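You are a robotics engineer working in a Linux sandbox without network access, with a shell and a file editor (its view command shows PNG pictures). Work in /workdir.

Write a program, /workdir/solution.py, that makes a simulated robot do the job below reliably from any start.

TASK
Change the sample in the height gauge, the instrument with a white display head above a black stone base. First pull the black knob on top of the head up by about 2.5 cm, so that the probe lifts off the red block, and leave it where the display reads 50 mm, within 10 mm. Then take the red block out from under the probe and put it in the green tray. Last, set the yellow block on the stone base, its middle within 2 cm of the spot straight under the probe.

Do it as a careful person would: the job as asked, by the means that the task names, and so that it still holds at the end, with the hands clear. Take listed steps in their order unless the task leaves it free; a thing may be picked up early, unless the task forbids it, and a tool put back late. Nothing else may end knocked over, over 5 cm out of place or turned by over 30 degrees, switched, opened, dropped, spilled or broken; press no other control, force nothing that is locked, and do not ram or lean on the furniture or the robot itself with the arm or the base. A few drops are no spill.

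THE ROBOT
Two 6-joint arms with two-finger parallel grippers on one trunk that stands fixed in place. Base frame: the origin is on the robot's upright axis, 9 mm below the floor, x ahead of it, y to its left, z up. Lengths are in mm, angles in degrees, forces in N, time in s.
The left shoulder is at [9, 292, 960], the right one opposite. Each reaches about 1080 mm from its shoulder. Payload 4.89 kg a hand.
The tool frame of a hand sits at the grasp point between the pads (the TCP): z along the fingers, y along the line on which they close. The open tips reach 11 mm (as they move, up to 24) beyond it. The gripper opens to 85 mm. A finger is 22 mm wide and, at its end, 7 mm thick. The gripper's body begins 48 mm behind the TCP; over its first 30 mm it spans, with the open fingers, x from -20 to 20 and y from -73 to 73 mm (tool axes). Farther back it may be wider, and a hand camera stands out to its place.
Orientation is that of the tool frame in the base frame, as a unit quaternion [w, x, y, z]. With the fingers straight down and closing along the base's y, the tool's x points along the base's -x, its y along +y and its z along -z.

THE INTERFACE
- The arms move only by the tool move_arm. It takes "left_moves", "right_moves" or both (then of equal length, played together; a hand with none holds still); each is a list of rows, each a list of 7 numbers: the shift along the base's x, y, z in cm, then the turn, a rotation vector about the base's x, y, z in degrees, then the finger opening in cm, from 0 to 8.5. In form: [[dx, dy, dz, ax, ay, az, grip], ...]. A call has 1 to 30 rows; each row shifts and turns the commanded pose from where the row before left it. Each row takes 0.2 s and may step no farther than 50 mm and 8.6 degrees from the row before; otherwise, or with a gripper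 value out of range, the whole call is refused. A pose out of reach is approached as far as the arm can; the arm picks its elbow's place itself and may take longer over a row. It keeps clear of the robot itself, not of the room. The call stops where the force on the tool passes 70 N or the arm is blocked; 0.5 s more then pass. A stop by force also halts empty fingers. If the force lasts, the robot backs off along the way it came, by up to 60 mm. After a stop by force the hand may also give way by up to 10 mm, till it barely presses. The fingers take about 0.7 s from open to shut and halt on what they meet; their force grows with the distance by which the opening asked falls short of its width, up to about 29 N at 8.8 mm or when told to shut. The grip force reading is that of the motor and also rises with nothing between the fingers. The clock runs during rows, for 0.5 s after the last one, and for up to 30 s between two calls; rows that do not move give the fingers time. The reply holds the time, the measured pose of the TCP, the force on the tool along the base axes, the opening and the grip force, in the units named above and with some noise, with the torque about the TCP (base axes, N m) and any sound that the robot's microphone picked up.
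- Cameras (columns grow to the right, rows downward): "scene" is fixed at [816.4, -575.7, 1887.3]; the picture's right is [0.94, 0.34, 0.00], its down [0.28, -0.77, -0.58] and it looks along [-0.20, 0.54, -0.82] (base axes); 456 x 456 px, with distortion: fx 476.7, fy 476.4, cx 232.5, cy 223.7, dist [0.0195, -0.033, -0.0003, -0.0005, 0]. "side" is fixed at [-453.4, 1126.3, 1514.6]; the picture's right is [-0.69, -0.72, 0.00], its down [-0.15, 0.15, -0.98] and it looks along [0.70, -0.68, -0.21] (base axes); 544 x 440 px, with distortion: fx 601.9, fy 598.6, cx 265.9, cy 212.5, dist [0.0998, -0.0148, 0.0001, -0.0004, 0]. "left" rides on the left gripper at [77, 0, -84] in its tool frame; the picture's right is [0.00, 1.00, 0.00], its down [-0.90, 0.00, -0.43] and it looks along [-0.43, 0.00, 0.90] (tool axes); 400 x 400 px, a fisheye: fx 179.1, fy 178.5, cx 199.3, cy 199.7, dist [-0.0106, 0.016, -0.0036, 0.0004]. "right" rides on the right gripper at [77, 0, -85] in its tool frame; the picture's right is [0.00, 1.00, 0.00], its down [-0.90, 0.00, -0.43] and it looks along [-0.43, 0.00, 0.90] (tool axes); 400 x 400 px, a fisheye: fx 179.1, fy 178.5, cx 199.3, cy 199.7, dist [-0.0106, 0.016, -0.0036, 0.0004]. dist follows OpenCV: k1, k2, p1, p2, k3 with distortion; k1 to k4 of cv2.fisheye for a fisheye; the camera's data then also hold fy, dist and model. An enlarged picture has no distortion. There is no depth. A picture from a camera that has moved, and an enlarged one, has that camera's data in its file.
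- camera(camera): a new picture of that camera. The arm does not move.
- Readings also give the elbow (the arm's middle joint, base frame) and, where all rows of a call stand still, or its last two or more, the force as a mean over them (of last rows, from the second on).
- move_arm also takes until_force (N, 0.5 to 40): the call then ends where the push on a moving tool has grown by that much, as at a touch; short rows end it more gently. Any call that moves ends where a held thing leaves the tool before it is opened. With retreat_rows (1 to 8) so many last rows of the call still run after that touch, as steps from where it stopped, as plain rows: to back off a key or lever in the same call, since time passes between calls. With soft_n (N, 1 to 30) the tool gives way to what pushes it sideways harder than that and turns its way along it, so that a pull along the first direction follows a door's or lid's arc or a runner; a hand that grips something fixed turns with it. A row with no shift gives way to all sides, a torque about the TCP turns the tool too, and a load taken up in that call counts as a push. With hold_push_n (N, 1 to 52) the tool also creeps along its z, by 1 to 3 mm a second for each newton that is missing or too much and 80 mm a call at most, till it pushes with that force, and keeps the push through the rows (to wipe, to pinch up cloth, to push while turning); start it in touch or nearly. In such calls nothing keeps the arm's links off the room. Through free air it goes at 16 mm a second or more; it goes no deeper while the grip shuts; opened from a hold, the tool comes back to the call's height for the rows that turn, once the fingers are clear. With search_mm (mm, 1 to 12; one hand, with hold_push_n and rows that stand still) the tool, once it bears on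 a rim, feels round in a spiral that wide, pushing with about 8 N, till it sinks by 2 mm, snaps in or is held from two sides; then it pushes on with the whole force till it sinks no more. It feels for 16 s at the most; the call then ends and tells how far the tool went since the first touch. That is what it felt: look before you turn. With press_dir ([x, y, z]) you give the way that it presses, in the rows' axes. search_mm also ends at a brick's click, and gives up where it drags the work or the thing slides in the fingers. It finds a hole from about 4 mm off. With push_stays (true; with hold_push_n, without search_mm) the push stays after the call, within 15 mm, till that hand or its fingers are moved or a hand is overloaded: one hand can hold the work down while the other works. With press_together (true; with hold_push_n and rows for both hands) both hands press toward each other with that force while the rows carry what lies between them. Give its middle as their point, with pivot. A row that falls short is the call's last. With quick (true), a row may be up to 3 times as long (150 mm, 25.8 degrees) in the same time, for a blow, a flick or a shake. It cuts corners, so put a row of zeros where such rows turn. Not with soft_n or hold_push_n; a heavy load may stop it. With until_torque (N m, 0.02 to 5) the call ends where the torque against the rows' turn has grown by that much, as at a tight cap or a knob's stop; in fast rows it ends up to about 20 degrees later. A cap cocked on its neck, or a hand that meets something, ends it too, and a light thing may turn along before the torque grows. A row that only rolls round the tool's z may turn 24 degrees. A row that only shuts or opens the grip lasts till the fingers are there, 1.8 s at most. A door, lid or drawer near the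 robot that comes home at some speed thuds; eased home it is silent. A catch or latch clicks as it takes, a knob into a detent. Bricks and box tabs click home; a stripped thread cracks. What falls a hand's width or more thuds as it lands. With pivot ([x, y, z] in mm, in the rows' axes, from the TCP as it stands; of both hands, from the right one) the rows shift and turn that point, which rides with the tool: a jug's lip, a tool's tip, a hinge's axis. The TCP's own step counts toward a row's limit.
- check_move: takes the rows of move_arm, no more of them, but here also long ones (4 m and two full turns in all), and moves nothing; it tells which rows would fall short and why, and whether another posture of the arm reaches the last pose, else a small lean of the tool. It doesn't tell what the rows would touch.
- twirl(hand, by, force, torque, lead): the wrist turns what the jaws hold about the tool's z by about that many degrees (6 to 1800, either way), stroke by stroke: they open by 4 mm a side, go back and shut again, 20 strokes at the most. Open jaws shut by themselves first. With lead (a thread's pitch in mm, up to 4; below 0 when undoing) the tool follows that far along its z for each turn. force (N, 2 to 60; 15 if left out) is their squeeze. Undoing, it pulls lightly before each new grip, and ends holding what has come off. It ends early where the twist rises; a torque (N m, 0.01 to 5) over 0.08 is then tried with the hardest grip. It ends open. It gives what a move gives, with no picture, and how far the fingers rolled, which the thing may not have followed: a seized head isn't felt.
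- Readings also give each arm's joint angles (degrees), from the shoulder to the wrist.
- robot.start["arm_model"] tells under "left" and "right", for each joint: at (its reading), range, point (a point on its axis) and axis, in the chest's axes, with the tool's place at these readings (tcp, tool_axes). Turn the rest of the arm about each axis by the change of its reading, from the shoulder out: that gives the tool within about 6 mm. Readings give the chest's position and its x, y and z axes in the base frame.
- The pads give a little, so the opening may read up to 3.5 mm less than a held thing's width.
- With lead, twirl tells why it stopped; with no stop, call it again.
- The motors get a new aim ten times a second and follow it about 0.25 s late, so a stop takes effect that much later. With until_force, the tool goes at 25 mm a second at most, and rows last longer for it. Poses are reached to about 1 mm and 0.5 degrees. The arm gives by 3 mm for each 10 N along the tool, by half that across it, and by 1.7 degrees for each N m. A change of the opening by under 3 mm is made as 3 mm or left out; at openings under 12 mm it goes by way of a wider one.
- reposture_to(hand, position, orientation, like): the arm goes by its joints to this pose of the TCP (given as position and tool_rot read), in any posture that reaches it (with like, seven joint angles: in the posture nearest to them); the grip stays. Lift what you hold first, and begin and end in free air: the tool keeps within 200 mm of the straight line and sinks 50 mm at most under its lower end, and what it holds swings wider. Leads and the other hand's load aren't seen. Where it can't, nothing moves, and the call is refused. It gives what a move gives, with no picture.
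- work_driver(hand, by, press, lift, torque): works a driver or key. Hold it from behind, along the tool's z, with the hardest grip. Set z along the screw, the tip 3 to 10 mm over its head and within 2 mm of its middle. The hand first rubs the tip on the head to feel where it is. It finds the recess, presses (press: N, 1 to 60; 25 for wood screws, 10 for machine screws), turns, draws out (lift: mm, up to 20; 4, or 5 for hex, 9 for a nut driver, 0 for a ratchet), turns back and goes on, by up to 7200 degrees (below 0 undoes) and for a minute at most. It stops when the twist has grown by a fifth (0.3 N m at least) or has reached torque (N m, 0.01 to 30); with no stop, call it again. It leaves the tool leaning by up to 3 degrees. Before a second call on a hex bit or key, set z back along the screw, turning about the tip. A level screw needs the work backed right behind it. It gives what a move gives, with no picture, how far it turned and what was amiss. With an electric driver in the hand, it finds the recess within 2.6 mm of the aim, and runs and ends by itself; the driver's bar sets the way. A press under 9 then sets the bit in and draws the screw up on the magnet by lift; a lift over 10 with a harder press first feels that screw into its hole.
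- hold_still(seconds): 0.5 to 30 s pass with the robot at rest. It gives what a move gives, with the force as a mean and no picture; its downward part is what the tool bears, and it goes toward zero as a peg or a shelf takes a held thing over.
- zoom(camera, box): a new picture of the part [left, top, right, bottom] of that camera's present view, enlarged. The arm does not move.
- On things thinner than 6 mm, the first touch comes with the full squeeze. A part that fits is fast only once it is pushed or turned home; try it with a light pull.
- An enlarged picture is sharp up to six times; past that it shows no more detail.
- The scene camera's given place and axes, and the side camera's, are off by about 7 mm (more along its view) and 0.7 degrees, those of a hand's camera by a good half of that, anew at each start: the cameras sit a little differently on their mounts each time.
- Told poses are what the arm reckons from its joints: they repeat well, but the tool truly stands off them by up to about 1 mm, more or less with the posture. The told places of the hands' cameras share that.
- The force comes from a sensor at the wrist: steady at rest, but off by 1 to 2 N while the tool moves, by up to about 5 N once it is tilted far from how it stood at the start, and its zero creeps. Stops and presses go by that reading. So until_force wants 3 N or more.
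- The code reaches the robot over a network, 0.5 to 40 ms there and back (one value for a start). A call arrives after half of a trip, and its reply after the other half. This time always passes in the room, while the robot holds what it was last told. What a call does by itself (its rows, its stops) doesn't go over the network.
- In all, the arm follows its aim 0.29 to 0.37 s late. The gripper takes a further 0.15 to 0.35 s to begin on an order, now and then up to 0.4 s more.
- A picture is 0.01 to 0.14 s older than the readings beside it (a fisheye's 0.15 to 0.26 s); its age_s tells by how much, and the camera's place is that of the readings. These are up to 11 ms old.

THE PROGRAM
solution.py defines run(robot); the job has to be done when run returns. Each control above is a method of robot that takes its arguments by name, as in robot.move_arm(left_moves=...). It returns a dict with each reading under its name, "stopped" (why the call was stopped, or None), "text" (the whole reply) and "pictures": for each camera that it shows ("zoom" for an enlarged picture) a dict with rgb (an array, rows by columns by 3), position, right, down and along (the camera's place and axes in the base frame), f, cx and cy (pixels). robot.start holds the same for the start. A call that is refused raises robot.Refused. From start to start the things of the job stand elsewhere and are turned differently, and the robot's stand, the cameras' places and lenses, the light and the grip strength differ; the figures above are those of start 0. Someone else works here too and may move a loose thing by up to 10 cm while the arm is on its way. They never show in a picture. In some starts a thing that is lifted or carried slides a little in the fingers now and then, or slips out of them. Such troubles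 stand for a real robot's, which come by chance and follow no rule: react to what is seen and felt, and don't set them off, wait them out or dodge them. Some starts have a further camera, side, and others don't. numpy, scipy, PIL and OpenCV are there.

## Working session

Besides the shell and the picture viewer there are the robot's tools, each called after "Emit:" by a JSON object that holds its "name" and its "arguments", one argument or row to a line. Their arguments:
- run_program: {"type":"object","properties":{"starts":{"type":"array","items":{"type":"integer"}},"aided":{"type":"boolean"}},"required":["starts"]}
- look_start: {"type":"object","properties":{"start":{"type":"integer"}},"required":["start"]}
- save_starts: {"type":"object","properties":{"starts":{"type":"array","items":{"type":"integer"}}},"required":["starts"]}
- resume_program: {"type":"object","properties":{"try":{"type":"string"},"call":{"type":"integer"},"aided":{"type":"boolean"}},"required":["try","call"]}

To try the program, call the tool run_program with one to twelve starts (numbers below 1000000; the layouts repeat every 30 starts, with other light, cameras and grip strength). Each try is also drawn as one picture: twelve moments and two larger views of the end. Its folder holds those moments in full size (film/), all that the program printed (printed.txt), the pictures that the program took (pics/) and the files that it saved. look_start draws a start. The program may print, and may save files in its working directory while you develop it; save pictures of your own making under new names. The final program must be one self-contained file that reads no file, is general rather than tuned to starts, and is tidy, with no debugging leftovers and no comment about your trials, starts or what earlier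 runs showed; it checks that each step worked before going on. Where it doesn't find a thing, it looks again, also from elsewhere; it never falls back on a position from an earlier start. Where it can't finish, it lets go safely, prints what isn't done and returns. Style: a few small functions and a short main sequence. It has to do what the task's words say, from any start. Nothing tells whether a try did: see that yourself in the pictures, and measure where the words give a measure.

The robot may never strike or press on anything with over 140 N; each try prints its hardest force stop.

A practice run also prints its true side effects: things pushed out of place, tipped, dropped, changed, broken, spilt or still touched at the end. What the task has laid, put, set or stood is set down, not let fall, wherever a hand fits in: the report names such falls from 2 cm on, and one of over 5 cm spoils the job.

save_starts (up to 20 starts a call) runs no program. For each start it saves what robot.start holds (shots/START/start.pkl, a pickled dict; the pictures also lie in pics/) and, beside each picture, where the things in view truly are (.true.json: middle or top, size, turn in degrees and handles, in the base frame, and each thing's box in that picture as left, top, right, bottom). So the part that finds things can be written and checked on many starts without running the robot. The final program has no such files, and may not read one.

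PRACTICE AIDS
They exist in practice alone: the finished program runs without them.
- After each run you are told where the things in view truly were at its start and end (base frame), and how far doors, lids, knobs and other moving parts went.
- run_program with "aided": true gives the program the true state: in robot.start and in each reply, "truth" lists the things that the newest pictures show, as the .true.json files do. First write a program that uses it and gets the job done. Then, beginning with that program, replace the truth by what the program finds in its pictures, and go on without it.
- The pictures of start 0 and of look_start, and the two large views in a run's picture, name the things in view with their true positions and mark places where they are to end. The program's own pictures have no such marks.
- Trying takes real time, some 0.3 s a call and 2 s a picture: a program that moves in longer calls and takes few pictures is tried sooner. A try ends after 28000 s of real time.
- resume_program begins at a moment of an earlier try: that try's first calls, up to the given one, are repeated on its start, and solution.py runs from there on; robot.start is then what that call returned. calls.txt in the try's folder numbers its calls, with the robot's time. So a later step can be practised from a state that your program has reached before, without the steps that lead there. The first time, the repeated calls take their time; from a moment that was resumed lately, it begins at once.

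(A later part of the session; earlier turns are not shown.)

View /workdir/runs/039_start1027/film.png

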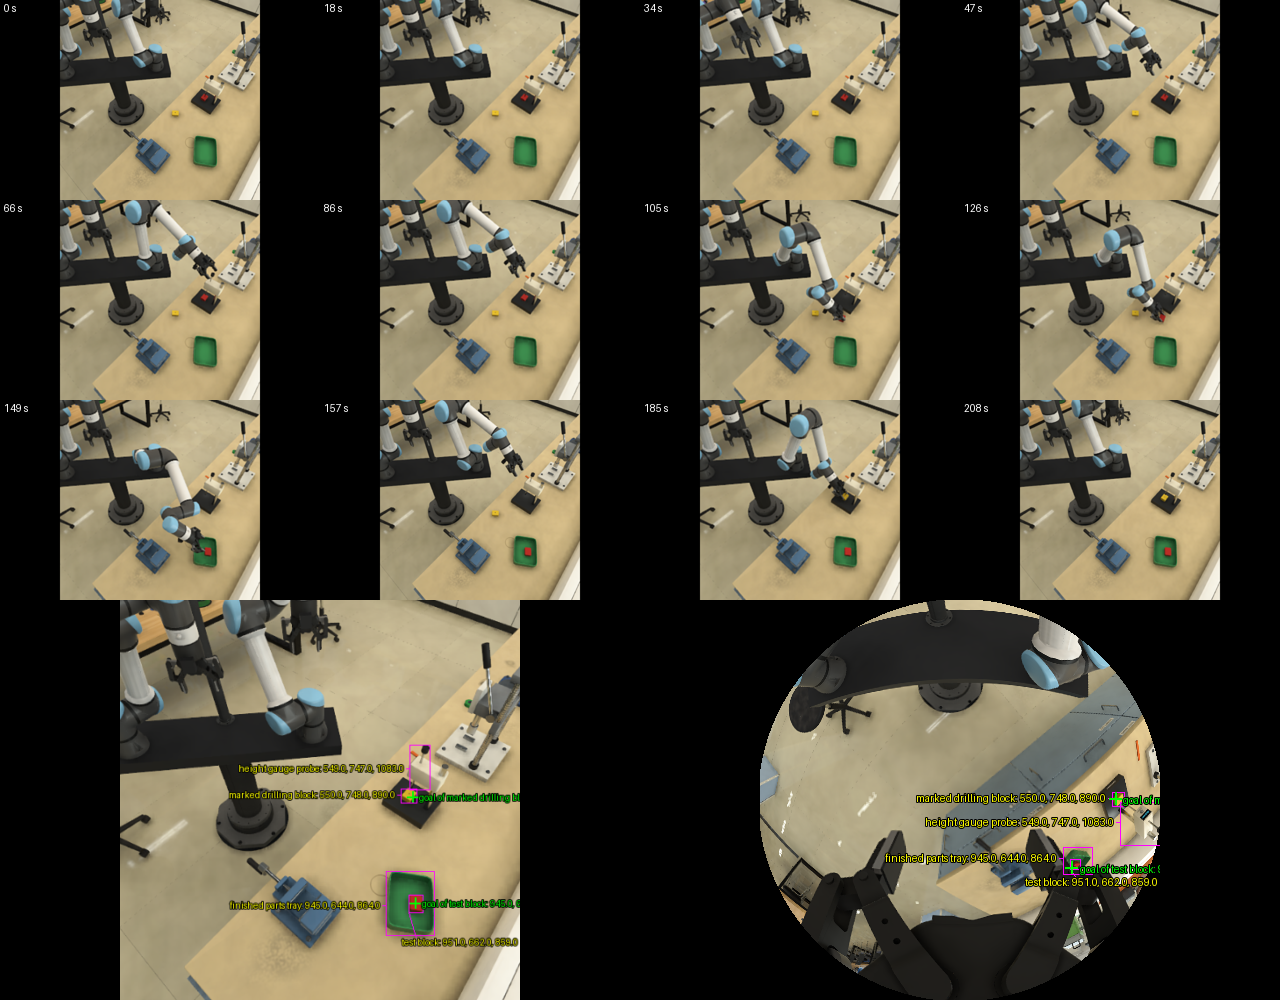

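Emit:
{"name": "run_program", "arguments": {
  "starts": [1030,1031,1032,1033,1034,1035,1036,1037,1038,1039]
}}

```text
start 1030: the program ran to its end; ended at 172 s after 117 calls; force stops 0; side effects: none; picture: runs/040_start1030/film.png
truly, at the start (base frame, mm): height gauge probe middle [855.0, 163.0, 1062.0], slid to 46.4 (shut 0.0, open 70.0); test block middle [855.0, 163.0, 895.0], turned -87.0 degrees; finished parts tray middle [920.0, -198.0, 869.0], turned -22.0 degrees; marked drilling block middle [779.0, -41.0, 860.0], turned 135.0 degrees; height gauge anvil top [855.0, 163.0, 884.0], turned -87.0 degrees
truly, at the end (base frame, mm): height gauge probe middle [855.0, 163.0, 1088.0], slid to 20.4 (shut 0.0, open 70.0); test block middle [927.0, -180.0, 864.0], turned -14.0 degrees; finished parts tray middle [920.0, -198.0, 869.0], turned -22.0 degrees; marked drilling block middle [855.0, 162.0, 895.0], turned 94.0 degrees; height gauge anvil top [855.0, 163.0, 884.0], turned -87.0 degrees
truly, parts that move: height gauge probe slides from 0 (shut) to 70 (open) mm: 46.4 at the start, 20.3 to 46.5 on the way, 20.4 at the end; bend tester lever turns from 0 (shut) to 70 (open) degrees: -0 at the start, -0 to -0 on the way, -0 at the end; bend tester zero button slides from 0 (shut) to 3 (open) mm: -0 at the start, -0 to -0 on the way, -0 at the end; bend tester ram slides from 0 (shut) to 50 (open) mm: -0 at the start, -0 to -0 on the way, -0 at the end; test bars drawer slides from 0 (shut) to 340 (open) mm: 0 at the start, 0 to 0 on the way, 0 at the end; height gauge zero button slides from 0 (shut) to 3 (open) mm: -0 at the start, -0 to -0 on the way, -0 at the end; bench vice jaw slides from 0 (shut) to 45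 (open) mm: 0 at the start, 0 to 0 on the way, 0 at the end; nozzles drawer slides from 0 (shut) to 340 (open) mm: 0 at the start, 0 to 0 on the way, 0 at the end
The sample is changed.

start 1031: the program ran to its end; ended at 191 s after 127 calls; force stops 0; side effects: none; picture: runs/040_start1031/film.png
truly, at the start (base frame, mm): height gauge probe middle [647.0, 605.0, 1070.0], slid to 46.4 (shut 0.0, open 70.0); test block middle [647.0, 605.0, 902.0], turned -52.0 degrees; finished parts tray middle [1024.0, 411.0, 876.0], turned 178.0 degrees; marked drilling block middle [570.0, 512.0, 867.0], turned -103.0 degrees; height gauge anvil top [647.0, 605.0, 891.0], turned -52.0 degrees; height gauge zero button middle [625.0, 587.0, 1052.0], slid to -0.0 (shut 0.0, open 3.0); bend tester lever middle [365.0, 1000.0, 1232.0], turned to -0.0 degrees (shut 0.0, open 70.0)
truly, at the end (base frame, mm): height gauge probe middle [647.0, 605.0, 1095.0], slid to 21.0 (shut 0.0, open 70.0); test block middle [1027.0, 427.0, 871.0], turned -59.0 degrees; finished parts tray middle [1024.0, 411.0, 876.0], turned 178.0 degrees; marked drilling block middle [648.0, 605.0, 902.0], turned -52.0 degrees; height gauge anvil top [647.0, 605.0, 891.0], turned -52.0 degrees; height gauge zero button middle [625.0, 587.0, 1052.0], slid to -0.0 (shut 0.0, open 3.0); bend tester lever middle [365.0, 1000.0, 1232.0], turned to -0.0 degrees (shut 0.0, open 70.0)
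truly, parts that move: height gauge probe slides from 0 (shut) to 70 (open) mm: 46.4 at the start, 20.9 to 46.4 on the way, 21 at the end; height gauge zero button slides from 0 (shut) to 3 (open) mm: -0 at the start, -0 to -0 on the way, -0 at the end; bend tester lever turns from 0 (shut) to 70 (open) degrees: -0 at the start, -0 to -0 on the way, -0 at the end; test bars drawer slides from 0 (shut) to 340 (open) mm: 0 at the start, 0 to 0 on the way, 0 at the end; bench vice jaw slides from 0 (shut) to 45 (open) mm: 0 at the start, 0 to 0 on the way, 0 at the end; nozzles drawer slides from 0 (shut) to 340 (open) mm: 0 at the start, 0 to 0 on the way, 0 at the end; bench vice handle turns from 0 (shut) to 360 (open) degrees: 0 at the start, 0 to 0 on the way, 0 at the end
Trying again: the yellow block doesn't lie as it seemed to
The sample is changed.

start 1032: the program ran to its end; ended at 184 s after 125 calls; force stops 0; side effects: none; picture: runs/040_start1032/film.png
truly, at the start (base frame, mm): height gauge probe middle [846.0, 102.0, 1057.0], slid to 46.4 (shut 0.0, open 70.0); test block middle [846.0, 102.0, 889.0], turned -85.0 degrees; finished parts tray middle [937.0, -227.0, 863.0], turned 128.0 degrees; marked drilling block middle [721.0, -115.0, 854.0], turned 155.0 degrees; height gauge anvil top [846.0, 102.0, 878.0], turned -85.0 degrees
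truly, at the end (base frame, mm): height gauge probe middle [846.0, 102.0, 1081.0], slid to 22.0 (shut 0.0, open 70.0); test block middle [967.0, -235.0, 858.0], turned -79.0 degrees; finished parts tray middle [937.0, -227.0, 863.0], turned 128.0 degrees; marked drilling block middle [848.0, 102.0, 889.0], turned 95.0 degrees; height gauge anvil top [846.0, 102.0, 878.0], turned -85.0 degrees
truly, parts that move: height gauge probe slides from 0 (shut) to 70 (open) mm: 46.4 at the start, 21.9 to 46.6 on the way, 22 at the end; bend tester lever turns from 0 (shut) to 70 (open) degrees: -0 at the start, -0 to -0 on the way, -0 at the end; test bars drawer slides from 0 (shut) to 340 (open) mm: 0 at the start, 0 to 0 on the way, 0 at the end; height gauge zero button slides from 0 (shut) to 3 (open) mm: -0 at the start, -0 to -0 on the way, -0 at the end; bend tester zero button slides from 0 (shut) to 3 (open) mm: -0 at the start, -0 to -0 on the way, -0 at the end; bend tester ram slides from 0 (shut) to 50 (open) mm: -0 at the start, -0 to -0 on the way, -0 at the end; bench vice jaw slides from 0 (shut) to 45 (open) mm: 0 at the start, 0 to 0 on the way, 0 at the end; nozzles drawer slides from 0 (shut) to 340 (open) mm: 0 at the start, 0 to 0 on the way, 0 at the end
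Trying again: the red block doesn't lie as it seemed to
The sample is changed.

start 1033: the program ran to its end; ended at 201 s after 128 calls; force stops 0; side effects: none; picture: runs/040_start1033/film.png
truly, at the start (base frame, mm): height gauge probe middle [737.0, 290.0, 1058.0], slid to 46.4 (shut 0.0, open 70.0); test block middle [737.0, 290.0, 890.0], turned -86.0 degrees; finished parts tray middle [857.0, 82.0, 864.0], turned 16.0 degrees; marked drilling block middle [596.0, 184.0, 855.0], turned 70.0 degrees; height gauge anvil top [737.0, 290.0, 879.0], turned -86.0 degrees
truly, at the end (base frame, mm): height gauge probe middle [737.0, 290.0, 1085.0], slid to 19.5 (shut 0.0, open 70.0); test block middle [851.0, 100.0, 859.0], turned -87.0 degrees; finished parts tray middle [857.0, 82.0, 864.0], turned 16.0 degrees; marked drilling block middle [740.0, 289.0, 890.0], turned 95.0 degrees; height gauge anvil top [737.0, 290.0, 879.0], turned -86.0 degrees
truly, parts that move: height gauge probe slides from 0 (shut) to 70 (open) mm: 46.4 at the start, 19.4 to 46.4 on the way, 19.5 at the end; height gauge zero button slides from 0 (shut) to 3 (open) mm: -0 at the start, -0 to -0 on the way, -0 at the end; bench vice jaw slides from 0 (shut) to 45 (open) mm: 0 at the start, 0 to 0 on the way, 0 at the end; test bars drawer slides from 0 (shut) to 340 (open) mm: 0 at the start, 0 to 0 on the way, 0 at the end; bench vice handle turns from 0 (shut) to 360 (open) degrees: 0 at the start, 0 to 0 on the way, 0 at the end; nozzles drawer slides from 0 (shut) to 340 (open) mm: 0 at the start, 0 to 0 on the way, 0 at the end
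Trying again: the red block doesn't lie as it seemed to
The sample is changed.

start 1034: the program ran to its end; ended at 178 s after 123 calls; force stops 0; side effects: none; picture: runs/040_start1034/film.png
truly, at the start (base frame, mm): height gauge probe middle [810.0, -171.0, 1073.0], slid to 46.4 (shut 0.0, open 70.0); test block middle [810.0, -171.0, 905.0], turned -89.0 degrees; finished parts tray middle [1058.0, -486.0, 879.0], turned 134.0 degrees; marked drilling block middle [767.0, -312.0, 870.0], turned 93.0 degrees; height gauge anvil top [810.0, -171.0, 894.0], turned -89.0 degrees
truly, at the end (base frame, mm): height gauge probe middle [810.0, -171.0, 1098.0], slid to 20.8 (shut 0.0, open 70.0); test block middle [1062.0, -482.0, 874.0], turned -49.0 degrees; finished parts tray middle [1058.0, -486.0, 879.0], turned 134.0 degrees; marked drilling block middle [810.0, -171.0, 905.0], turned 89.0 degrees; height gauge anvil top [810.0, -171.0, 894.0], turned -89.0 degrees
truly, parts that move: height gauge probe slides from 0 (shut) to 70 (open) mm: 46.4 at the start, 20.8 to 46.5 on the way, 20.8 at the end; bend tester lever turns from 0 (shut) to 70 (open) degrees: -0 at the start, -0 to -0 on the way, -0 at the end; height gauge zero button slides from 0 (shut) to 3 (open) mm: -0 at the start, -0 to -0 on the way, -0 at the end; test bars drawer slides from 0 (shut) to 340 (open) mm: 0 at the start, 0 to 0 on the way, 0 at the end; bend tester zero button slides from 0 (shut) to 3 (open) mm: -0 at the start, -0 to -0 on the way, -0 at the end; bend tester ram slides from 0 (shut) to 50 (open) mm: -0 at the start, -0 to -0 on the way, -0 at the end; bench vice jaw slides from 0 (shut) to 45 (open) mm: 0 at the start, 0 to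 0 on the way, 0 at the end; nozzles drawer slides from 0 (shut) to 340 (open) mm: 0 at the start, 0 to 0 on the way, 0 at the end
The sample is changed.

start 1035: the program ran to its end; ended at 192 s after 128 calls; force stops 0; side effects: none; picture: runs/040_start1035/film.png
truly, at the start (base frame, mm): height gauge probe middle [809.0, -16.0, 1071.0], slid to 46.4 (shut 0.0, open 70.0); test block middle [809.0, -16.0, 903.0], turned -94.0 degrees; finished parts tray middle [1003.0, -428.0, 877.0], turned -152.0 degrees; marked drilling block middle [673.0, -216.0, 868.0], turned 172.0 degrees; height gauge anvil top [809.0, -16.0, 892.0], turned -94.0 degrees
truly, at the end (base frame, mm): height gauge probe middle [809.0, -16.0, 1097.0], slid to 20.3 (shut 0.0, open 70.0); test block middle [1012.0, -444.0, 872.0], turned -151.0 degrees; finished parts tray middle [1003.0, -428.0, 877.0], turned -152.0 degrees; marked drilling block middle [808.0, -18.0, 903.0], turned 175.0 degrees; height gauge anvil top [809.0, -16.0, 892.0], turned -94.0 degrees
truly, parts that move: height gauge probe slides from 0 (shut) to 70 (open) mm: 46.4 at the start, 20.2 to 46.4 on the way, 20.3 at the end; bend tester lever turns from 0 (shut) to 70 (open) degrees: -0 at the start, -0 to -0 on the way, -0 at the end; test bars drawer slides from 0 (shut) to 340 (open) mm: 0 at the start, 0 to 0 on the way, 0 at the end; bend tester ram slides from 0 (shut) to 50 (open) mm: -0 at the start, -0 to -0 on the way, -0 at the end; height gauge zero button slides from 0 (shut) to 3 (open) mm: -0 at the start, -0 to -0 on the way, -0 at the end; bend tester zero button slides from 0 (shut) to 3 (open) mm: -0 at the start, -0 to -0 on the way, -0 at the end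; bench vice jaw slides from 0 (shut) to 45 (open) mm: 0 at the start, 0 to 0 on the way, 0 at the end; nozzles drawer slides from 0 (shut) to 340 (open) mm: 0 at the start, 0 to 0 on the way, 0 at the end
The sample is changed.

start 1036: the program ran to its end; ended at 228 s after 141 calls; force stops 0; side effects: none; picture: runs/040_start1036/film.png
truly, at the start (base frame, mm): height gauge probe middle [906.0, -84.0, 1058.0], slid to 46.4 (shut 0.0, open 70.0); test block middle [906.0, -84.0, 890.0], turned -97.0 degrees; finished parts tray middle [998.0, -333.0, 864.0], turned 54.0 degrees; marked drilling block middle [763.0, -303.0, 855.0], turned 96.0 degrees; height gauge anvil top [906.0, -84.0, 879.0], turned -97.0 degrees
truly, at the end (base frame, mm): height gauge probe middle [906.0, -84.0, 1083.0], slid to 21.2 (shut 0.0, open 70.0); test block middle [1014.0, -345.0, 859.0], turned 139.0 degrees; finished parts tray middle [998.0, -333.0, 864.0], turned 54.0 degrees; marked drilling block middle [904.0, -84.0, 890.0], turned 82.0 degrees; height gauge anvil top [906.0, -84.0, 879.0], turned -97.0 degrees
truly, parts that move: height gauge probe slides from 0 (shut) to 70 (open) mm: 46.4 at the start, 21 to 46.6 on the way, 21.2 at the end; test bars drawer slides from 0 (shut) to 340 (open) mm: 0 at the start, 0 to 0 on the way, 0 at the end; height gauge zero button slides from 0 (shut) to 3 (open) mm: -0 at the start, -0 to -0 on the way, -0 at the end; bend tester lever turns from 0 (shut) to 70 (open) degrees: -0 at the start, -0 to -0 on the way, -0 at the end; bench vice jaw slides from 0 (shut) to 45 (open) mm: 0 at the start, 0 to 0 on the way, 0 at the end; nozzles drawer slides from 0 (shut) to 340 (open) mm: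 0 at the start, 0 to 0 on the way, 0 at the end; bench vice handle turns from 0 (shut) to 360 (open) degrees: 0 at the start, 0 to 0 on the way, 0 at the end
Trying again: the red block doesn't lie as it seemed to
The sample is changed.

start 1037: the program ran to its end; ended at 174 s after 117 calls; force stops 0; side effects: none; picture: runs/040_start1037/film.png
truly, at the start (base frame, mm): height gauge probe middle [912.0, 213.0, 1055.0], slid to 46.4 (shut 0.0, open 70.0); test block middle [912.0, 213.0, 887.0], turned -89.0 degrees; finished parts tray middle [986.0, -101.0, 861.0], turned 167.0 degrees; marked drilling block middle [822.0, 2.0, 852.0], turned -151.0 degrees; height gauge anvil top [912.0, 213.0, 876.0], turned -89.0 degrees
truly, at the end (base frame, mm): height gauge probe middle [912.0, 213.0, 1081.0], slid to 20.3 (shut 0.0, open 70.0); test block middle [984.0, -118.0, 856.0], turned -136.0 degrees; finished parts tray middle [986.0, -101.0, 861.0], turned 167.0 degrees; marked drilling block middle [910.0, 213.0, 887.0], turned -89.0 degrees; height gauge anvil top [912.0, 213.0, 876.0], turned -89.0 degrees
truly, parts that move: height gauge probe slides from 0 (shut) to 70 (open) mm: 46.4 at the start, 20.2 to 46.4 on the way, 20.3 at the end; height gauge zero button slides from 0 (shut) to 3 (open) mm: -0 at the start, -0 to -0 on the way, -0 at the end; test bars drawer slides from 0 (shut) to 340 (open) mm: 0 at the start, 0 to 0 on the way, 0 at the end; bench vice jaw slides from 0 (shut) to 45 (open) mm: 0 at the start, 0 to 0 on the way, 0 at the end; nozzles drawer slides from 0 (shut) to 340 (open) mm: 0 at the start, 0 to 0 on the way, 0 at the end; bench vice handle turns from 0 (shut) to 360 (open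) degrees: 0 at the start, 0 to 0 on the way, 0 at the end
The sample is changed.

start 1038: the program ran to its end; ended at 176 s after 123 calls; force stops 0; side effects: none; picture: runs/040_start1038/film.png
truly, at the start (base frame, mm): height gauge probe middle [815.0, 98.0, 1071.0], slid to 46.4 (shut 0.0, open 70.0); test block middle [815.0, 98.0, 904.0], turned -85.0 degrees; finished parts tray middle [902.0, -125.0, 878.0], turned 121.0 degrees; marked drilling block middle [656.0, -15.0, 869.0], turned 29.0 degrees; height gauge anvil top [815.0, 98.0, 893.0], turned -85.0 degrees
truly, at the end (base frame, mm): height gauge probe middle [815.0, 98.0, 1097.0], slid to 20.9 (shut 0.0, open 70.0); test block middle [907.0, -124.0, 873.0], turned -55.0 degrees; finished parts tray middle [902.0, -125.0, 878.0], turned 121.0 degrees; marked drilling block middle [815.0, 97.0, 904.0], turned 4.0 degrees; height gauge anvil top [815.0, 98.0, 893.0], turned -85.0 degrees
truly, parts that move: height gauge probe slides from 0 (shut) to 70 (open) mm: 46.4 at the start, 20.8 to 46.7 on the way, 20.9 at the end; height gauge zero button slides from 0 (shut) to 3 (open) mm: -0 at the start, -0 to -0 on the way, -0 at the end; test bars drawer slides from 0 (shut) to 340 (open) mm: 0 at the start, 0 to 0 on the way, 0 at the end; bend tester lever turns from 0 (shut) to 70 (open) degrees: -0 at the start, -0 to -0 on the way, -0 at the end; bench vice jaw slides from 0 (shut) to 45 (open) mm: 0 at the start, 0 to 0 on the way, 0 at the end; nozzles drawer slides from 0 (shut) to 340 (open) mm: 0 at the start, 0 to 0 on the way, 0 at the end; bench vice handle turns from 0 (shut) to 360 (open) degrees: 0 at the start, 0 to 0 on the way, 0 at the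 end
The sample is changed.

start 1039: the program ran to its end; ended at 184 s after 126 calls; force stops 0; side effects: none; picture: runs/040_start1039/film.png
truly, at the start (base frame, mm): height gauge probe middle [800.0, 81.0, 1056.0], slid to 46.4 (shut 0.0, open 70.0); test block middle [800.0, 81.0, 888.0], turned -94.0 degrees; finished parts tray middle [1076.0, -101.0, 862.0], turned 104.0 degrees; marked drilling block middle [691.0, -104.0, 853.0], turned 95.0 degrees; height gauge anvil top [800.0, 81.0, 877.0], turned -94.0 degrees
truly, at the end (base frame, mm): height gauge probe middle [800.0, 81.0, 1080.0], slid to 21.9 (shut 0.0, open 70.0); test block middle [1079.0, -100.0, 857.0], turned -72.0 degrees; finished parts tray middle [1076.0, -101.0, 862.0], turned 104.0 degrees; marked drilling block middle [800.0, 77.0, 888.0], turned 87.0 degrees; height gauge anvil top [800.0, 81.0, 877.0], turned -94.0 degrees
truly, parts that move: height gauge probe slides from 0 (shut) to 70 (open) mm: 46.4 at the start, 21.8 to 46.9 on the way, 21.9 at the end; height gauge zero button slides from 0 (shut) to 3 (open) mm: -0 at the start, -0 to -0 on the way, -0 at the end; test bars drawer slides from 0 (shut) to 340 (open) mm: 0 at the start, 0 to 0 on the way, 0 at the end; bend tester lever turns from 0 (shut) to 70 (open) degrees: -0 at the start, -0 to -0 on the way, -0 at the end; bench vice jaw slides from 0 (shut) to 45 (open) mm: 0 at the start, 0 to 0 on the way, 0 at the end; bench vice handle turns from 0 (shut) to 360 (open) degrees: 0 at the start, 0 to 0 on the way, 0 at the end; nozzles drawer slides from 0 (shut) to 340 (open) mm: 0 at the start, 0 to 0 on the way, 0 at the end
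The sample is changed.
```

```bash
cd /workdir && cmp main.py solution.py && wc -l solution.py && grep -n -i -E "truth|open\(|pickle|imwrite|\.save\(|debug|trial" solution.py | head
```

```text
1140 solution.py
```

Emit:
{"name": "run_program", "arguments": {
  "starts": [1040,1041,1042,1043,1044,1045,1046,1047,1048,1049]
}}

```text
start 1040: the program ran to its end; ended at 182 s after 129 calls; force stops 0; side effects: none; picture: runs/041_start1040/film.png
truly, at the start (base frame, mm): height gauge probe middle [500.0, 764.0, 1064.0], slid to 46.4 (shut 0.0, open 70.0); test block middle [500.0, 764.0, 896.0], turned -44.0 degrees; finished parts tray middle [796.0, 671.0, 870.0], turned 172.0 degrees; marked drilling block middle [444.0, 588.0, 861.0], turned -167.0 degrees; height gauge anvil top [500.0, 764.0, 885.0], turned -44.0 degrees; height gauge zero button middle [481.0, 743.0, 1046.0], slid to -0.0 (shut 0.0, open 3.0)
truly, at the end (base frame, mm): height gauge probe middle [500.0, 764.0, 1090.0], slid to 20.7 (shut 0.0, open 70.0); test block middle [799.0, 691.0, 865.0], turned -9.0 degrees; finished parts tray middle [796.0, 671.0, 870.0], turned 172.0 degrees; marked drilling block middle [501.0, 762.0, 896.0], turned 136.0 degrees; height gauge anvil top [500.0, 764.0, 885.0], turned -44.0 degrees; height gauge zero button middle [481.0, 743.0, 1046.0], slid to -0.0 (shut 0.0, open 3.0)
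truly, parts that move: height gauge probe slides from 0 (shut) to 70 (open) mm: 46.4 at the start, 20.6 to 46.4 on the way, 20.7 at the end; height gauge zero button slides from 0 (shut) to 3 (open) mm: -0 at the start, -0 to -0 on the way, -0 at the end; bend tester lever turns from 0 (shut) to 70 (open) degrees: -0 at the start, -0 to -0 on the way, -0 at the end; test bars drawer slides from 0 (shut) to 340 (open) mm: 0 at the start, 0 to 0 on the way, 0 at the end; bench vice jaw slides from 0 (shut) to 45 (open) mm: 0 at the start, 0 to 0 on the way, 0 at the end; nozzles drawer slides from 0 (shut) to 340 (open) mm: 0 at the start, 0 to 0 on the way, 0 at the end; bench vice handle turns from 0 (shut) to 360 (open) degrees: 0 at the start, 0 to 0 on the way, 0 at the end
Trying again: the yellow block doesn't lie as it seemed to
The sample is changed.

start 1041: the program ran to its end; ended at 178 s after 118 calls; force stops 0; side effects: none; picture: runs/041_start1041/film.png
truly, at the start (base frame, mm): height gauge probe middle [750.0, -390.0, 1072.0], slid to 46.4 (shut 0.0, open 70.0); test block middle [750.0, -390.0, 904.0], turned -133.0 degrees; finished parts tray middle [565.0, -839.0, 878.0], turned 124.0 degrees; marked drilling block middle [530.0, -533.0, 869.0], turned 32.0 degrees; height gauge anvil top [750.0, -390.0, 893.0], turned -133.0 degrees
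truly, at the end (base frame, mm): height gauge probe middle [750.0, -390.0, 1097.0], slid to 20.7 (shut 0.0, open 70.0); test block middle [586.0, -827.0, 873.0], turned -53.0 degrees; finished parts tray middle [565.0, -839.0, 878.0], turned 124.0 degrees; marked drilling block middle [750.0, -388.0, 904.0], turned 48.0 degrees; height gauge anvil top [750.0, -390.0, 893.0], turned -133.0 degrees
truly, parts that move: height gauge probe slides from 0 (shut) to 70 (open) mm: 46.4 at the start, 20.6 to 46.5 on the way, 20.7 at the end; height gauge zero button slides from 0 (shut) to 3 (open) mm: -0 at the start, -0 to -0 on the way, -0 at the end; test bars drawer slides from 0 (shut) to 340 (open) mm: 0 at the start, 0 to 0 on the way, 0 at the end; bench vice jaw slides from 0 (shut) to 45 (open) mm: 0 at the start, 0 to 0 on the way, 0 at the end; nozzles drawer slides from 0 (shut) to 340 (open) mm: 0 at the start, 0 to 0 on the way, 0 at the end; bench vice handle turns from 0 (shut) to 360 (open) degrees: 0 at the start, 0 to 0 on the way, 0 at the end
The sample is changed.

start 1042: the program ran to its end; ended at 204 s after 138 calls; force stops 0; side effects: none; picture: runs/041_start1042/film.png
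truly, at the start (base frame, mm): height gauge probe middle [735.0, 289.0, 1059.0], slid to 46.4 (shut 0.0, open 70.0); test block middle [735.0, 289.0, 891.0], turned -88.0 degrees; finished parts tray middle [742.0, -132.0, 865.0], turned -72.0 degrees; marked drilling block middle [586.0, 53.0, 856.0], turned 167.0 degrees; height gauge anvil top [735.0, 289.0, 880.0], turned -88.0 degrees; height gauge zero button middle [707.0, 289.0, 1041.0], slid to -0.0 (shut 0.0, open 3.0)
truly, at the end (base frame, mm): height gauge probe middle [735.0, 289.0, 1085.0], slid to 20.4 (shut 0.0, open 70.0); test block middle [760.0, -125.0, 860.0], turned -68.0 degrees; finished parts tray middle [742.0, -132.0, 865.0], turned -72.0 degrees; marked drilling block middle [734.0, 289.0, 891.0], turned -177.0 degrees; height gauge anvil top [735.0, 289.0, 880.0], turned -88.0 degrees; height gauge zero button middle [707.0, 289.0, 1041.0], slid to -0.0 (shut 0.0, open 3.0)
truly, parts that move: height gauge probe slides from 0 (shut) to 70 (open) mm: 46.4 at the start, 20.3 to 46.5 on the way, 20.4 at the end; height gauge zero button slides from 0 (shut) to 3 (open) mm: -0 at the start, -0 to -0 on the way, -0 at the end; bend tester lever turns from 0 (shut) to 70 (open) degrees: -0 at the start, -0 to -0 on the way, -0 at the end; bend tester zero button slides from 0 (shut) to 3 (open) mm: -0 at the start, -0 to -0 on the way, -0 at the end; bend tester ram slides from 0 (shut) to 50 (open) mm: -0 at the start, -0 to -0 on the way, -0 at the end; test bars drawer slides from 0 (shut) to 340 (open) mm: 0 at the start, 0 to 0 on the way, 0 at the end; bench vice jaw slides from 0 (shut) to 45 (open) mm: 0 at the start, 0 to 0 on the way, 0 at the end; bench vice handle turns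 from 0 (shut) to 360 (open) degrees: 0 at the start, 0 to 0 on the way, 0 at the end
Trying again: the red block wasn't between the fingers
The sample is changed.

start 1043: the program ran to its end; ended at 276 s after 172 calls; force stops 0; side effects: none; picture: runs/041_start1043/film.png
truly, at the start (base frame, mm): height gauge probe middle [738.0, 79.0, 1070.0], slid to 46.4 (shut 0.0, open 70.0); test block middle [738.0, 79.0, 903.0], turned -89.0 degrees; finished parts tray middle [896.0, -317.0, 877.0], turned 83.0 degrees; marked drilling block middle [712.0, -99.0, 868.0], turned 34.0 degrees; height gauge anvil top [738.0, 79.0, 892.0], turned -89.0 degrees; bench vice handle middle [531.0, -360.0, 901.0], turned to 0.0 degrees (shut 0.0, open 360.0)
truly, at the end (base frame, mm): height gauge probe middle [737.0, 79.0, 1096.0], slid to 20.9 (shut 0.0, open 70.0); test block middle [915.0, -320.0, 872.0], turned -128.0 degrees; finished parts tray middle [896.0, -317.0, 877.0], turned 83.0 degrees; marked drilling block middle [740.0, 77.0, 903.0], turned 90.0 degrees; height gauge anvil top [737.0, 79.0, 892.0], turned -89.0 degrees; bench vice handle middle [531.0, -360.0, 901.0], turned to 0.0 degrees (shut 0.0, open 360.0)
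truly, parts that move: height gauge probe slides from 0 (shut) to 70 (open) mm: 46.4 at the start, 20.8 to 46.5 on the way, 20.9 at the end; bench vice handle turns from 0 (shut) to 360 (open) degrees: 0 at the start, 0 to 0 on the way, 0 at the end; bench vice jaw slides from 0 (shut) to 45 (open) mm: 0 at the start, 0 to 0 on the way, 0 at the end; height gauge zero button slides from 0 (shut) to 3 (open) mm: -0 at the start, -0 to -0 on the way, -0 at the end; test bars drawer slides from 0 (shut) to 340 (open) mm: 0 at the start, 0 to 0 on the way, 0 at the end; nozzles drawer slides from 0 (shut) to 340 (open) mm: 0 at the start, 0 to 0 on the way, 0 at the end
Trying again: the block slipped out of the fingers
Trying again: the red block wasn't between the fingers
The sample is changed.

start 1044: the program ran to its end; ended at 177 s after 118 calls; force stops 0; side effects: none; picture: runs/041_start1044/film.png
truly, at the start (base frame, mm): height gauge probe middle [763.0, 155.0, 1069.0], slid to 46.4 (shut 0.0, open 70.0); test block middle [763.0, 155.0, 901.0], turned -86.0 degrees; finished parts tray middle [945.0, -36.0, 875.0], turned 63.0 degrees; marked drilling block middle [657.0, -97.0, 866.0], turned -14.0 degrees; height gauge anvil top [763.0, 155.0, 890.0], turned -86.0 degrees; height gauge zero button middle [735.0, 153.0, 1051.0], slid to -0.0 (shut 0.0, open 3.0)
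truly, at the end (base frame, mm): height gauge probe middle [763.0, 155.0, 1095.0], slid to 20.2 (shut 0.0, open 70.0); test block middle [963.0, -45.0, 870.0], turned -112.0 degrees; finished parts tray middle [945.0, -36.0, 875.0], turned 63.0 degrees; marked drilling block middle [762.0, 154.0, 901.0], turned 5.0 degrees; height gauge anvil top [763.0, 155.0, 890.0], turned -86.0 degrees; height gauge zero button middle [735.0, 153.0, 1051.0], slid to -0.0 (shut 0.0, open 3.0)
truly, parts that move: height gauge probe slides from 0 (shut) to 70 (open) mm: 46.4 at the start, 20.1 to 46.5 on the way, 20.2 at the end; height gauge zero button slides from 0 (shut) to 3 (open) mm: -0 at the start, -0 to -0 on the way, -0 at the end; test bars drawer slides from 0 (shut) to 340 (open) mm: 0 at the start, 0 to 0 on the way, 0 at the end; bench vice jaw slides from 0 (shut) to 45 (open) mm: 0 at the start, 0 to 0 on the way, 0 at the end; nozzles drawer slides from 0 (shut) to 340 (open) mm: 0 at the start, 0 to 0 on the way, 0 at the end; bench vice handle turns from 0 (shut) to 360 (open) degrees: 0 at the start, 0 to 0 on the way, 0 at the end
The sample is changed.

start 1045: the program ran to its end; ended at 178 s after 116 calls; force stops 0; side effects: none; picture: runs/041_start1045/film.png
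truly, at the start (base frame, mm): height gauge probe middle [806.0, 194.0, 1072.0], slid to 46.4 (shut 0.0, open 70.0); test block middle [806.0, 194.0, 904.0], turned -86.0 degrees; finished parts tray middle [1034.0, -184.0, 878.0], turned 32.0 degrees; marked drilling block middle [723.0, -63.0, 869.0], turned -54.0 degrees; height gauge anvil top [806.0, 194.0, 893.0], turned -86.0 degrees
truly, at the end (base frame, mm): height gauge probe middle [806.0, 194.0, 1097.0], slid to 20.6 (shut 0.0, open 70.0); test block middle [1050.0, -203.0, 873.0], turned -123.0 degrees; finished parts tray middle [1034.0, -184.0, 878.0], turned 32.0 degrees; marked drilling block middle [808.0, 193.0, 904.0], turned -86.0 degrees; height gauge anvil top [806.0, 194.0, 893.0], turned -86.0 degrees
truly, parts that move: height gauge probe slides from 0 (shut) to 70 (open) mm: 46.4 at the start, 20.6 to 46.8 on the way, 20.6 at the end; height gauge zero button slides from 0 (shut) to 3 (open) mm: -0 at the start, -0 to -0 on the way, -0 at the end; bend tester lever turns from 0 (shut) to 70 (open) degrees: -0 at the start, -0 to -0 on the way, -0 at the end; test bars drawer slides from 0 (shut) to 340 (open) mm: 0 at the start, 0 to 0 on the way, 0 at the end; bend tester zero button slides from 0 (shut) to 3 (open) mm: -0 at the start, -0 to -0 on the way, -0 at the end; bend tester ram slides from 0 (shut) to 50 (open) mm: -0 at the start, -0 to -0 on the way, -0 at the end; bench vice jaw slides from 0 (shut) to 45 (open) mm: 0 at the start, 0 to 0 on the way, 0 at the end; nozzles drawer slides from 0 (shut) to 340 (open) mm: 0 at the start, 0 to 0 on the way, 0 at the end
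The sample is changed.

start 1046: the program ran to its end; ended at 184 s after 120 calls; force stops 0; side effects: none; picture: runs/041_start1046/film.png
truly, at the start (base frame, mm): height gauge probe middle [776.0, -203.0, 1062.0], slid to 46.4 (shut 0.0, open 70.0); test block middle [776.0, -203.0, 894.0], turned -129.0 degrees; finished parts tray middle [790.0, -670.0, 868.0], turned 2.0 degrees; marked drilling block middle [570.0, -329.0, 859.0], turned 159.0 degrees; height gauge anvil top [776.0, -203.0, 883.0], turned -129.0 degrees
truly, at the end (base frame, mm): height gauge probe middle [776.0, -203.0, 1087.0], slid to 21.3 (shut 0.0, open 70.0); test block middle [791.0, -690.0, 863.0], turned 175.0 degrees; finished parts tray middle [790.0, -670.0, 868.0], turned 2.0 degrees; marked drilling block middle [775.0, -203.0, 894.0], turned 141.0 degrees; height gauge anvil top [776.0, -203.0, 883.0], turned -129.0 degrees
truly, parts that move: height gauge probe slides from 0 (shut) to 70 (open) mm: 46.4 at the start, 21.2 to 46.5 on the way, 21.3 at the end; height gauge zero button slides from 0 (shut) to 3 (open) mm: -0 at the start, -0 to -0 on the way, -0 at the end; test bars drawer slides from 0 (shut) to 340 (open) mm: 0 at the start, 0 to 0 on the way, 0 at the end; bend tester lever turns from 0 (shut) to 70 (open) degrees: -0 at the start, -0 to -0 on the way, -0 at the end; bench vice jaw slides from 0 (shut) to 45 (open) mm: 0 at the start, 0 to 0 on the way, 0 at the end; nozzles drawer slides from 0 (shut) to 340 (open) mm: 0 at the start, 0 to 0 on the way, 0 at the end; bench vice handle turns from 0 (shut) to 360 (open) degrees: 0 at the start, 0 to 0 on the way, 0 at the end
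The sample is changed.

start 1047: the program ran to its end; ended at 226 s after 147 calls; force stops 0; side effects: none; picture: runs/041_start1047/film.png
truly, at the start (base frame, mm): height gauge probe middle [732.0, -588.0, 1055.0], slid to 46.4 (shut 0.0, open 70.0); test block middle [732.0, -588.0, 887.0], turned -142.0 degrees; finished parts tray middle [600.0, -1034.0, 861.0], turned -131.0 degrees; marked drilling block middle [477.0, -690.0, 852.0], turned -20.0 degrees; height gauge anvil top [732.0, -588.0, 876.0], turned -142.0 degrees
truly, at the end (base frame, mm): height gauge probe middle [732.0, -588.0, 1082.0], slid to 19.9 (shut 0.0, open 70.0); test block middle [604.0, -1038.0, 856.0], turned 131.0 degrees; finished parts tray middle [600.0, -1034.0, 861.0], turned -131.0 degrees; marked drilling block middle [732.0, -586.0, 887.0], turned 38.0 degrees; height gauge anvil top [732.0, -588.0, 876.0], turned -142.0 degrees
truly, parts that move: height gauge probe slides from 0 (shut) to 70 (open) mm: 46.4 at the start, 19.8 to 46.5 on the way, 19.9 at the end; height gauge zero button slides from 0 (shut) to 3 (open) mm: -0 at the start, -0 to -0 on the way, -0 at the end; bend tester lever turns from 0 (shut) to 70 (open) degrees: -0 at the start, -0 to -0 on the way, -0 at the end; test bars drawer slides from 0 (shut) to 340 (open) mm: 0 at the start, 0 to 0 on the way, 0 at the end; bend tester zero button slides from 0 (shut) to 3 (open) mm: -0 at the start, -0 to -0 on the way, -0 at the end; bend tester ram slides from 0 (shut) to 50 (open) mm: -0 at the start, -0 to -0 on the way, -0 at the end; bench vice jaw slides from 0 (shut) to 45 (open) mm: 0 at the start, 0 to 0 on the way, 0 at the end; nozzles drawer slides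 from 0 (shut) to 340 (open) mm: 0 at the start, 0 to 0 on the way, 0 at the end
Trying again: the red block wasn't between the fingers
Trying again: the block slipped out of the fingers
The sample is changed.

start 1048: the program ran to its end; ended at 171 s after 116 calls; force stops 0; side effects: none; picture: runs/041_start1048/film.png
truly, at the start (base frame, mm): height gauge probe middle [779.0, -389.0, 1067.0], slid to 46.4 (shut 0.0, open 70.0); test block middle [779.0, -389.0, 899.0], turned -129.0 degrees; finished parts tray middle [451.0, -644.0, 873.0], turned 50.0 degrees; marked drilling block middle [615.0, -389.0, 864.0], turned 101.0 degrees; height gauge anvil top [779.0, -389.0, 888.0], turned -129.0 degrees
truly, at the end (base frame, mm): height gauge probe middle [779.0, -389.0, 1092.0], slid to 20.8 (shut 0.0, open 70.0); test block middle [468.0, -657.0, 868.0], turned -134.0 degrees; finished parts tray middle [451.0, -644.0, 873.0], turned 50.0 degrees; marked drilling block middle [779.0, -389.0, 899.0], turned 50.0 degrees; height gauge anvil top [779.0, -389.0, 888.0], turned -129.0 degrees
truly, parts that move: height gauge probe slides from 0 (shut) to 70 (open) mm: 46.4 at the start, 20.7 to 46.6 on the way, 20.8 at the end; height gauge zero button slides from 0 (shut) to 3 (open) mm: -0 at the start, -0 to -0 on the way, -0 at the end; bend tester lever turns from 0 (shut) to 70 (open) degrees: -0 at the start, -0 to -0 on the way, -0 at the end; test bars drawer slides from 0 (shut) to 340 (open) mm: 0 at the start, 0 to 0 on the way, 0 at the end; bend tester ram slides from 0 (shut) to 50 (open) mm: -0 at the start, -0 to -0 on the way, -0 at the end; bend tester zero button slides from 0 (shut) to 3 (open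) mm: -0 at the start, -0 to -0 on the way, -0 at the end; bench vice jaw slides from 0 (shut) to 45 (open) mm: 0 at the start, 0 to 0 on the way, 0 at the end; bench vice handle turns from 0 (shut) to 360 (open) degrees: 0 at the start, 0 to 0 on the way, 0 at the end
The sample is changed.

start 1049: the program ran to its end; ended at 177 s after 116 calls; force stops 0; side effects: none; picture: runs/041_start1049/film.png
truly, at the start (base frame, mm): height gauge probe middle [745.0, -385.0, 1071.0], slid to 46.4 (shut 0.0, open 70.0); test block middle [745.0, -385.0, 904.0], turned -129.0 degrees; finished parts tray middle [757.0, -834.0, 878.0], turned 8.0 degrees; marked drilling block middle [617.0, -459.0, 869.0], turned 64.0 degrees; height gauge anvil top [745.0, -385.0, 893.0], turned -129.0 degrees
truly, at the end (base frame, mm): height gauge probe middle [745.0, -385.0, 1097.0], slid to 20.6 (shut 0.0, open 70.0); test block middle [761.0, -855.0, 873.0], turned -166.0 degrees; finished parts tray middle [757.0, -834.0, 878.0], turned 8.0 degrees; marked drilling block middle [742.0, -385.0, 904.0], turned 49.0 degrees; height gauge anvil top [745.0, -385.0, 893.0], turned -129.0 degrees
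truly, parts that move: height gauge probe slides from 0 (shut) to 70 (open) mm: 46.4 at the start, 20.5 to 46.6 on the way, 20.6 at the end; height gauge zero button slides from 0 (shut) to 3 (open) mm: -0 at the start, -0 to -0 on the way, -0 at the end; test bars drawer slides from 0 (shut) to 340 (open) mm: 0 at the start, 0 to 0 on the way, 0 at the end; bend tester lever turns from 0 (shut) to 70 (open) degrees: -0 at the start, -0 to -0 on the way, -0 at the end; bend tester zero button slides from 0 (shut) to 3 (open) mm: -0 at the start, -0 to -0 on the way, -0 at the end; bench vice jaw slides from 0 (shut) to 45 (open) mm: 0 at the start, 0 to 0 on the way, 0 at the end; nozzles drawer slides from 0 (shut) to 340 (open) mm: 0 at the start, 0 to 0 on the way, 0 at the end; bench vice handle turns from 0 (shut) to 360 (open) degrees: 0 at the start, 0 to 0 on the way, 0 at the end
The sample is changed.
```

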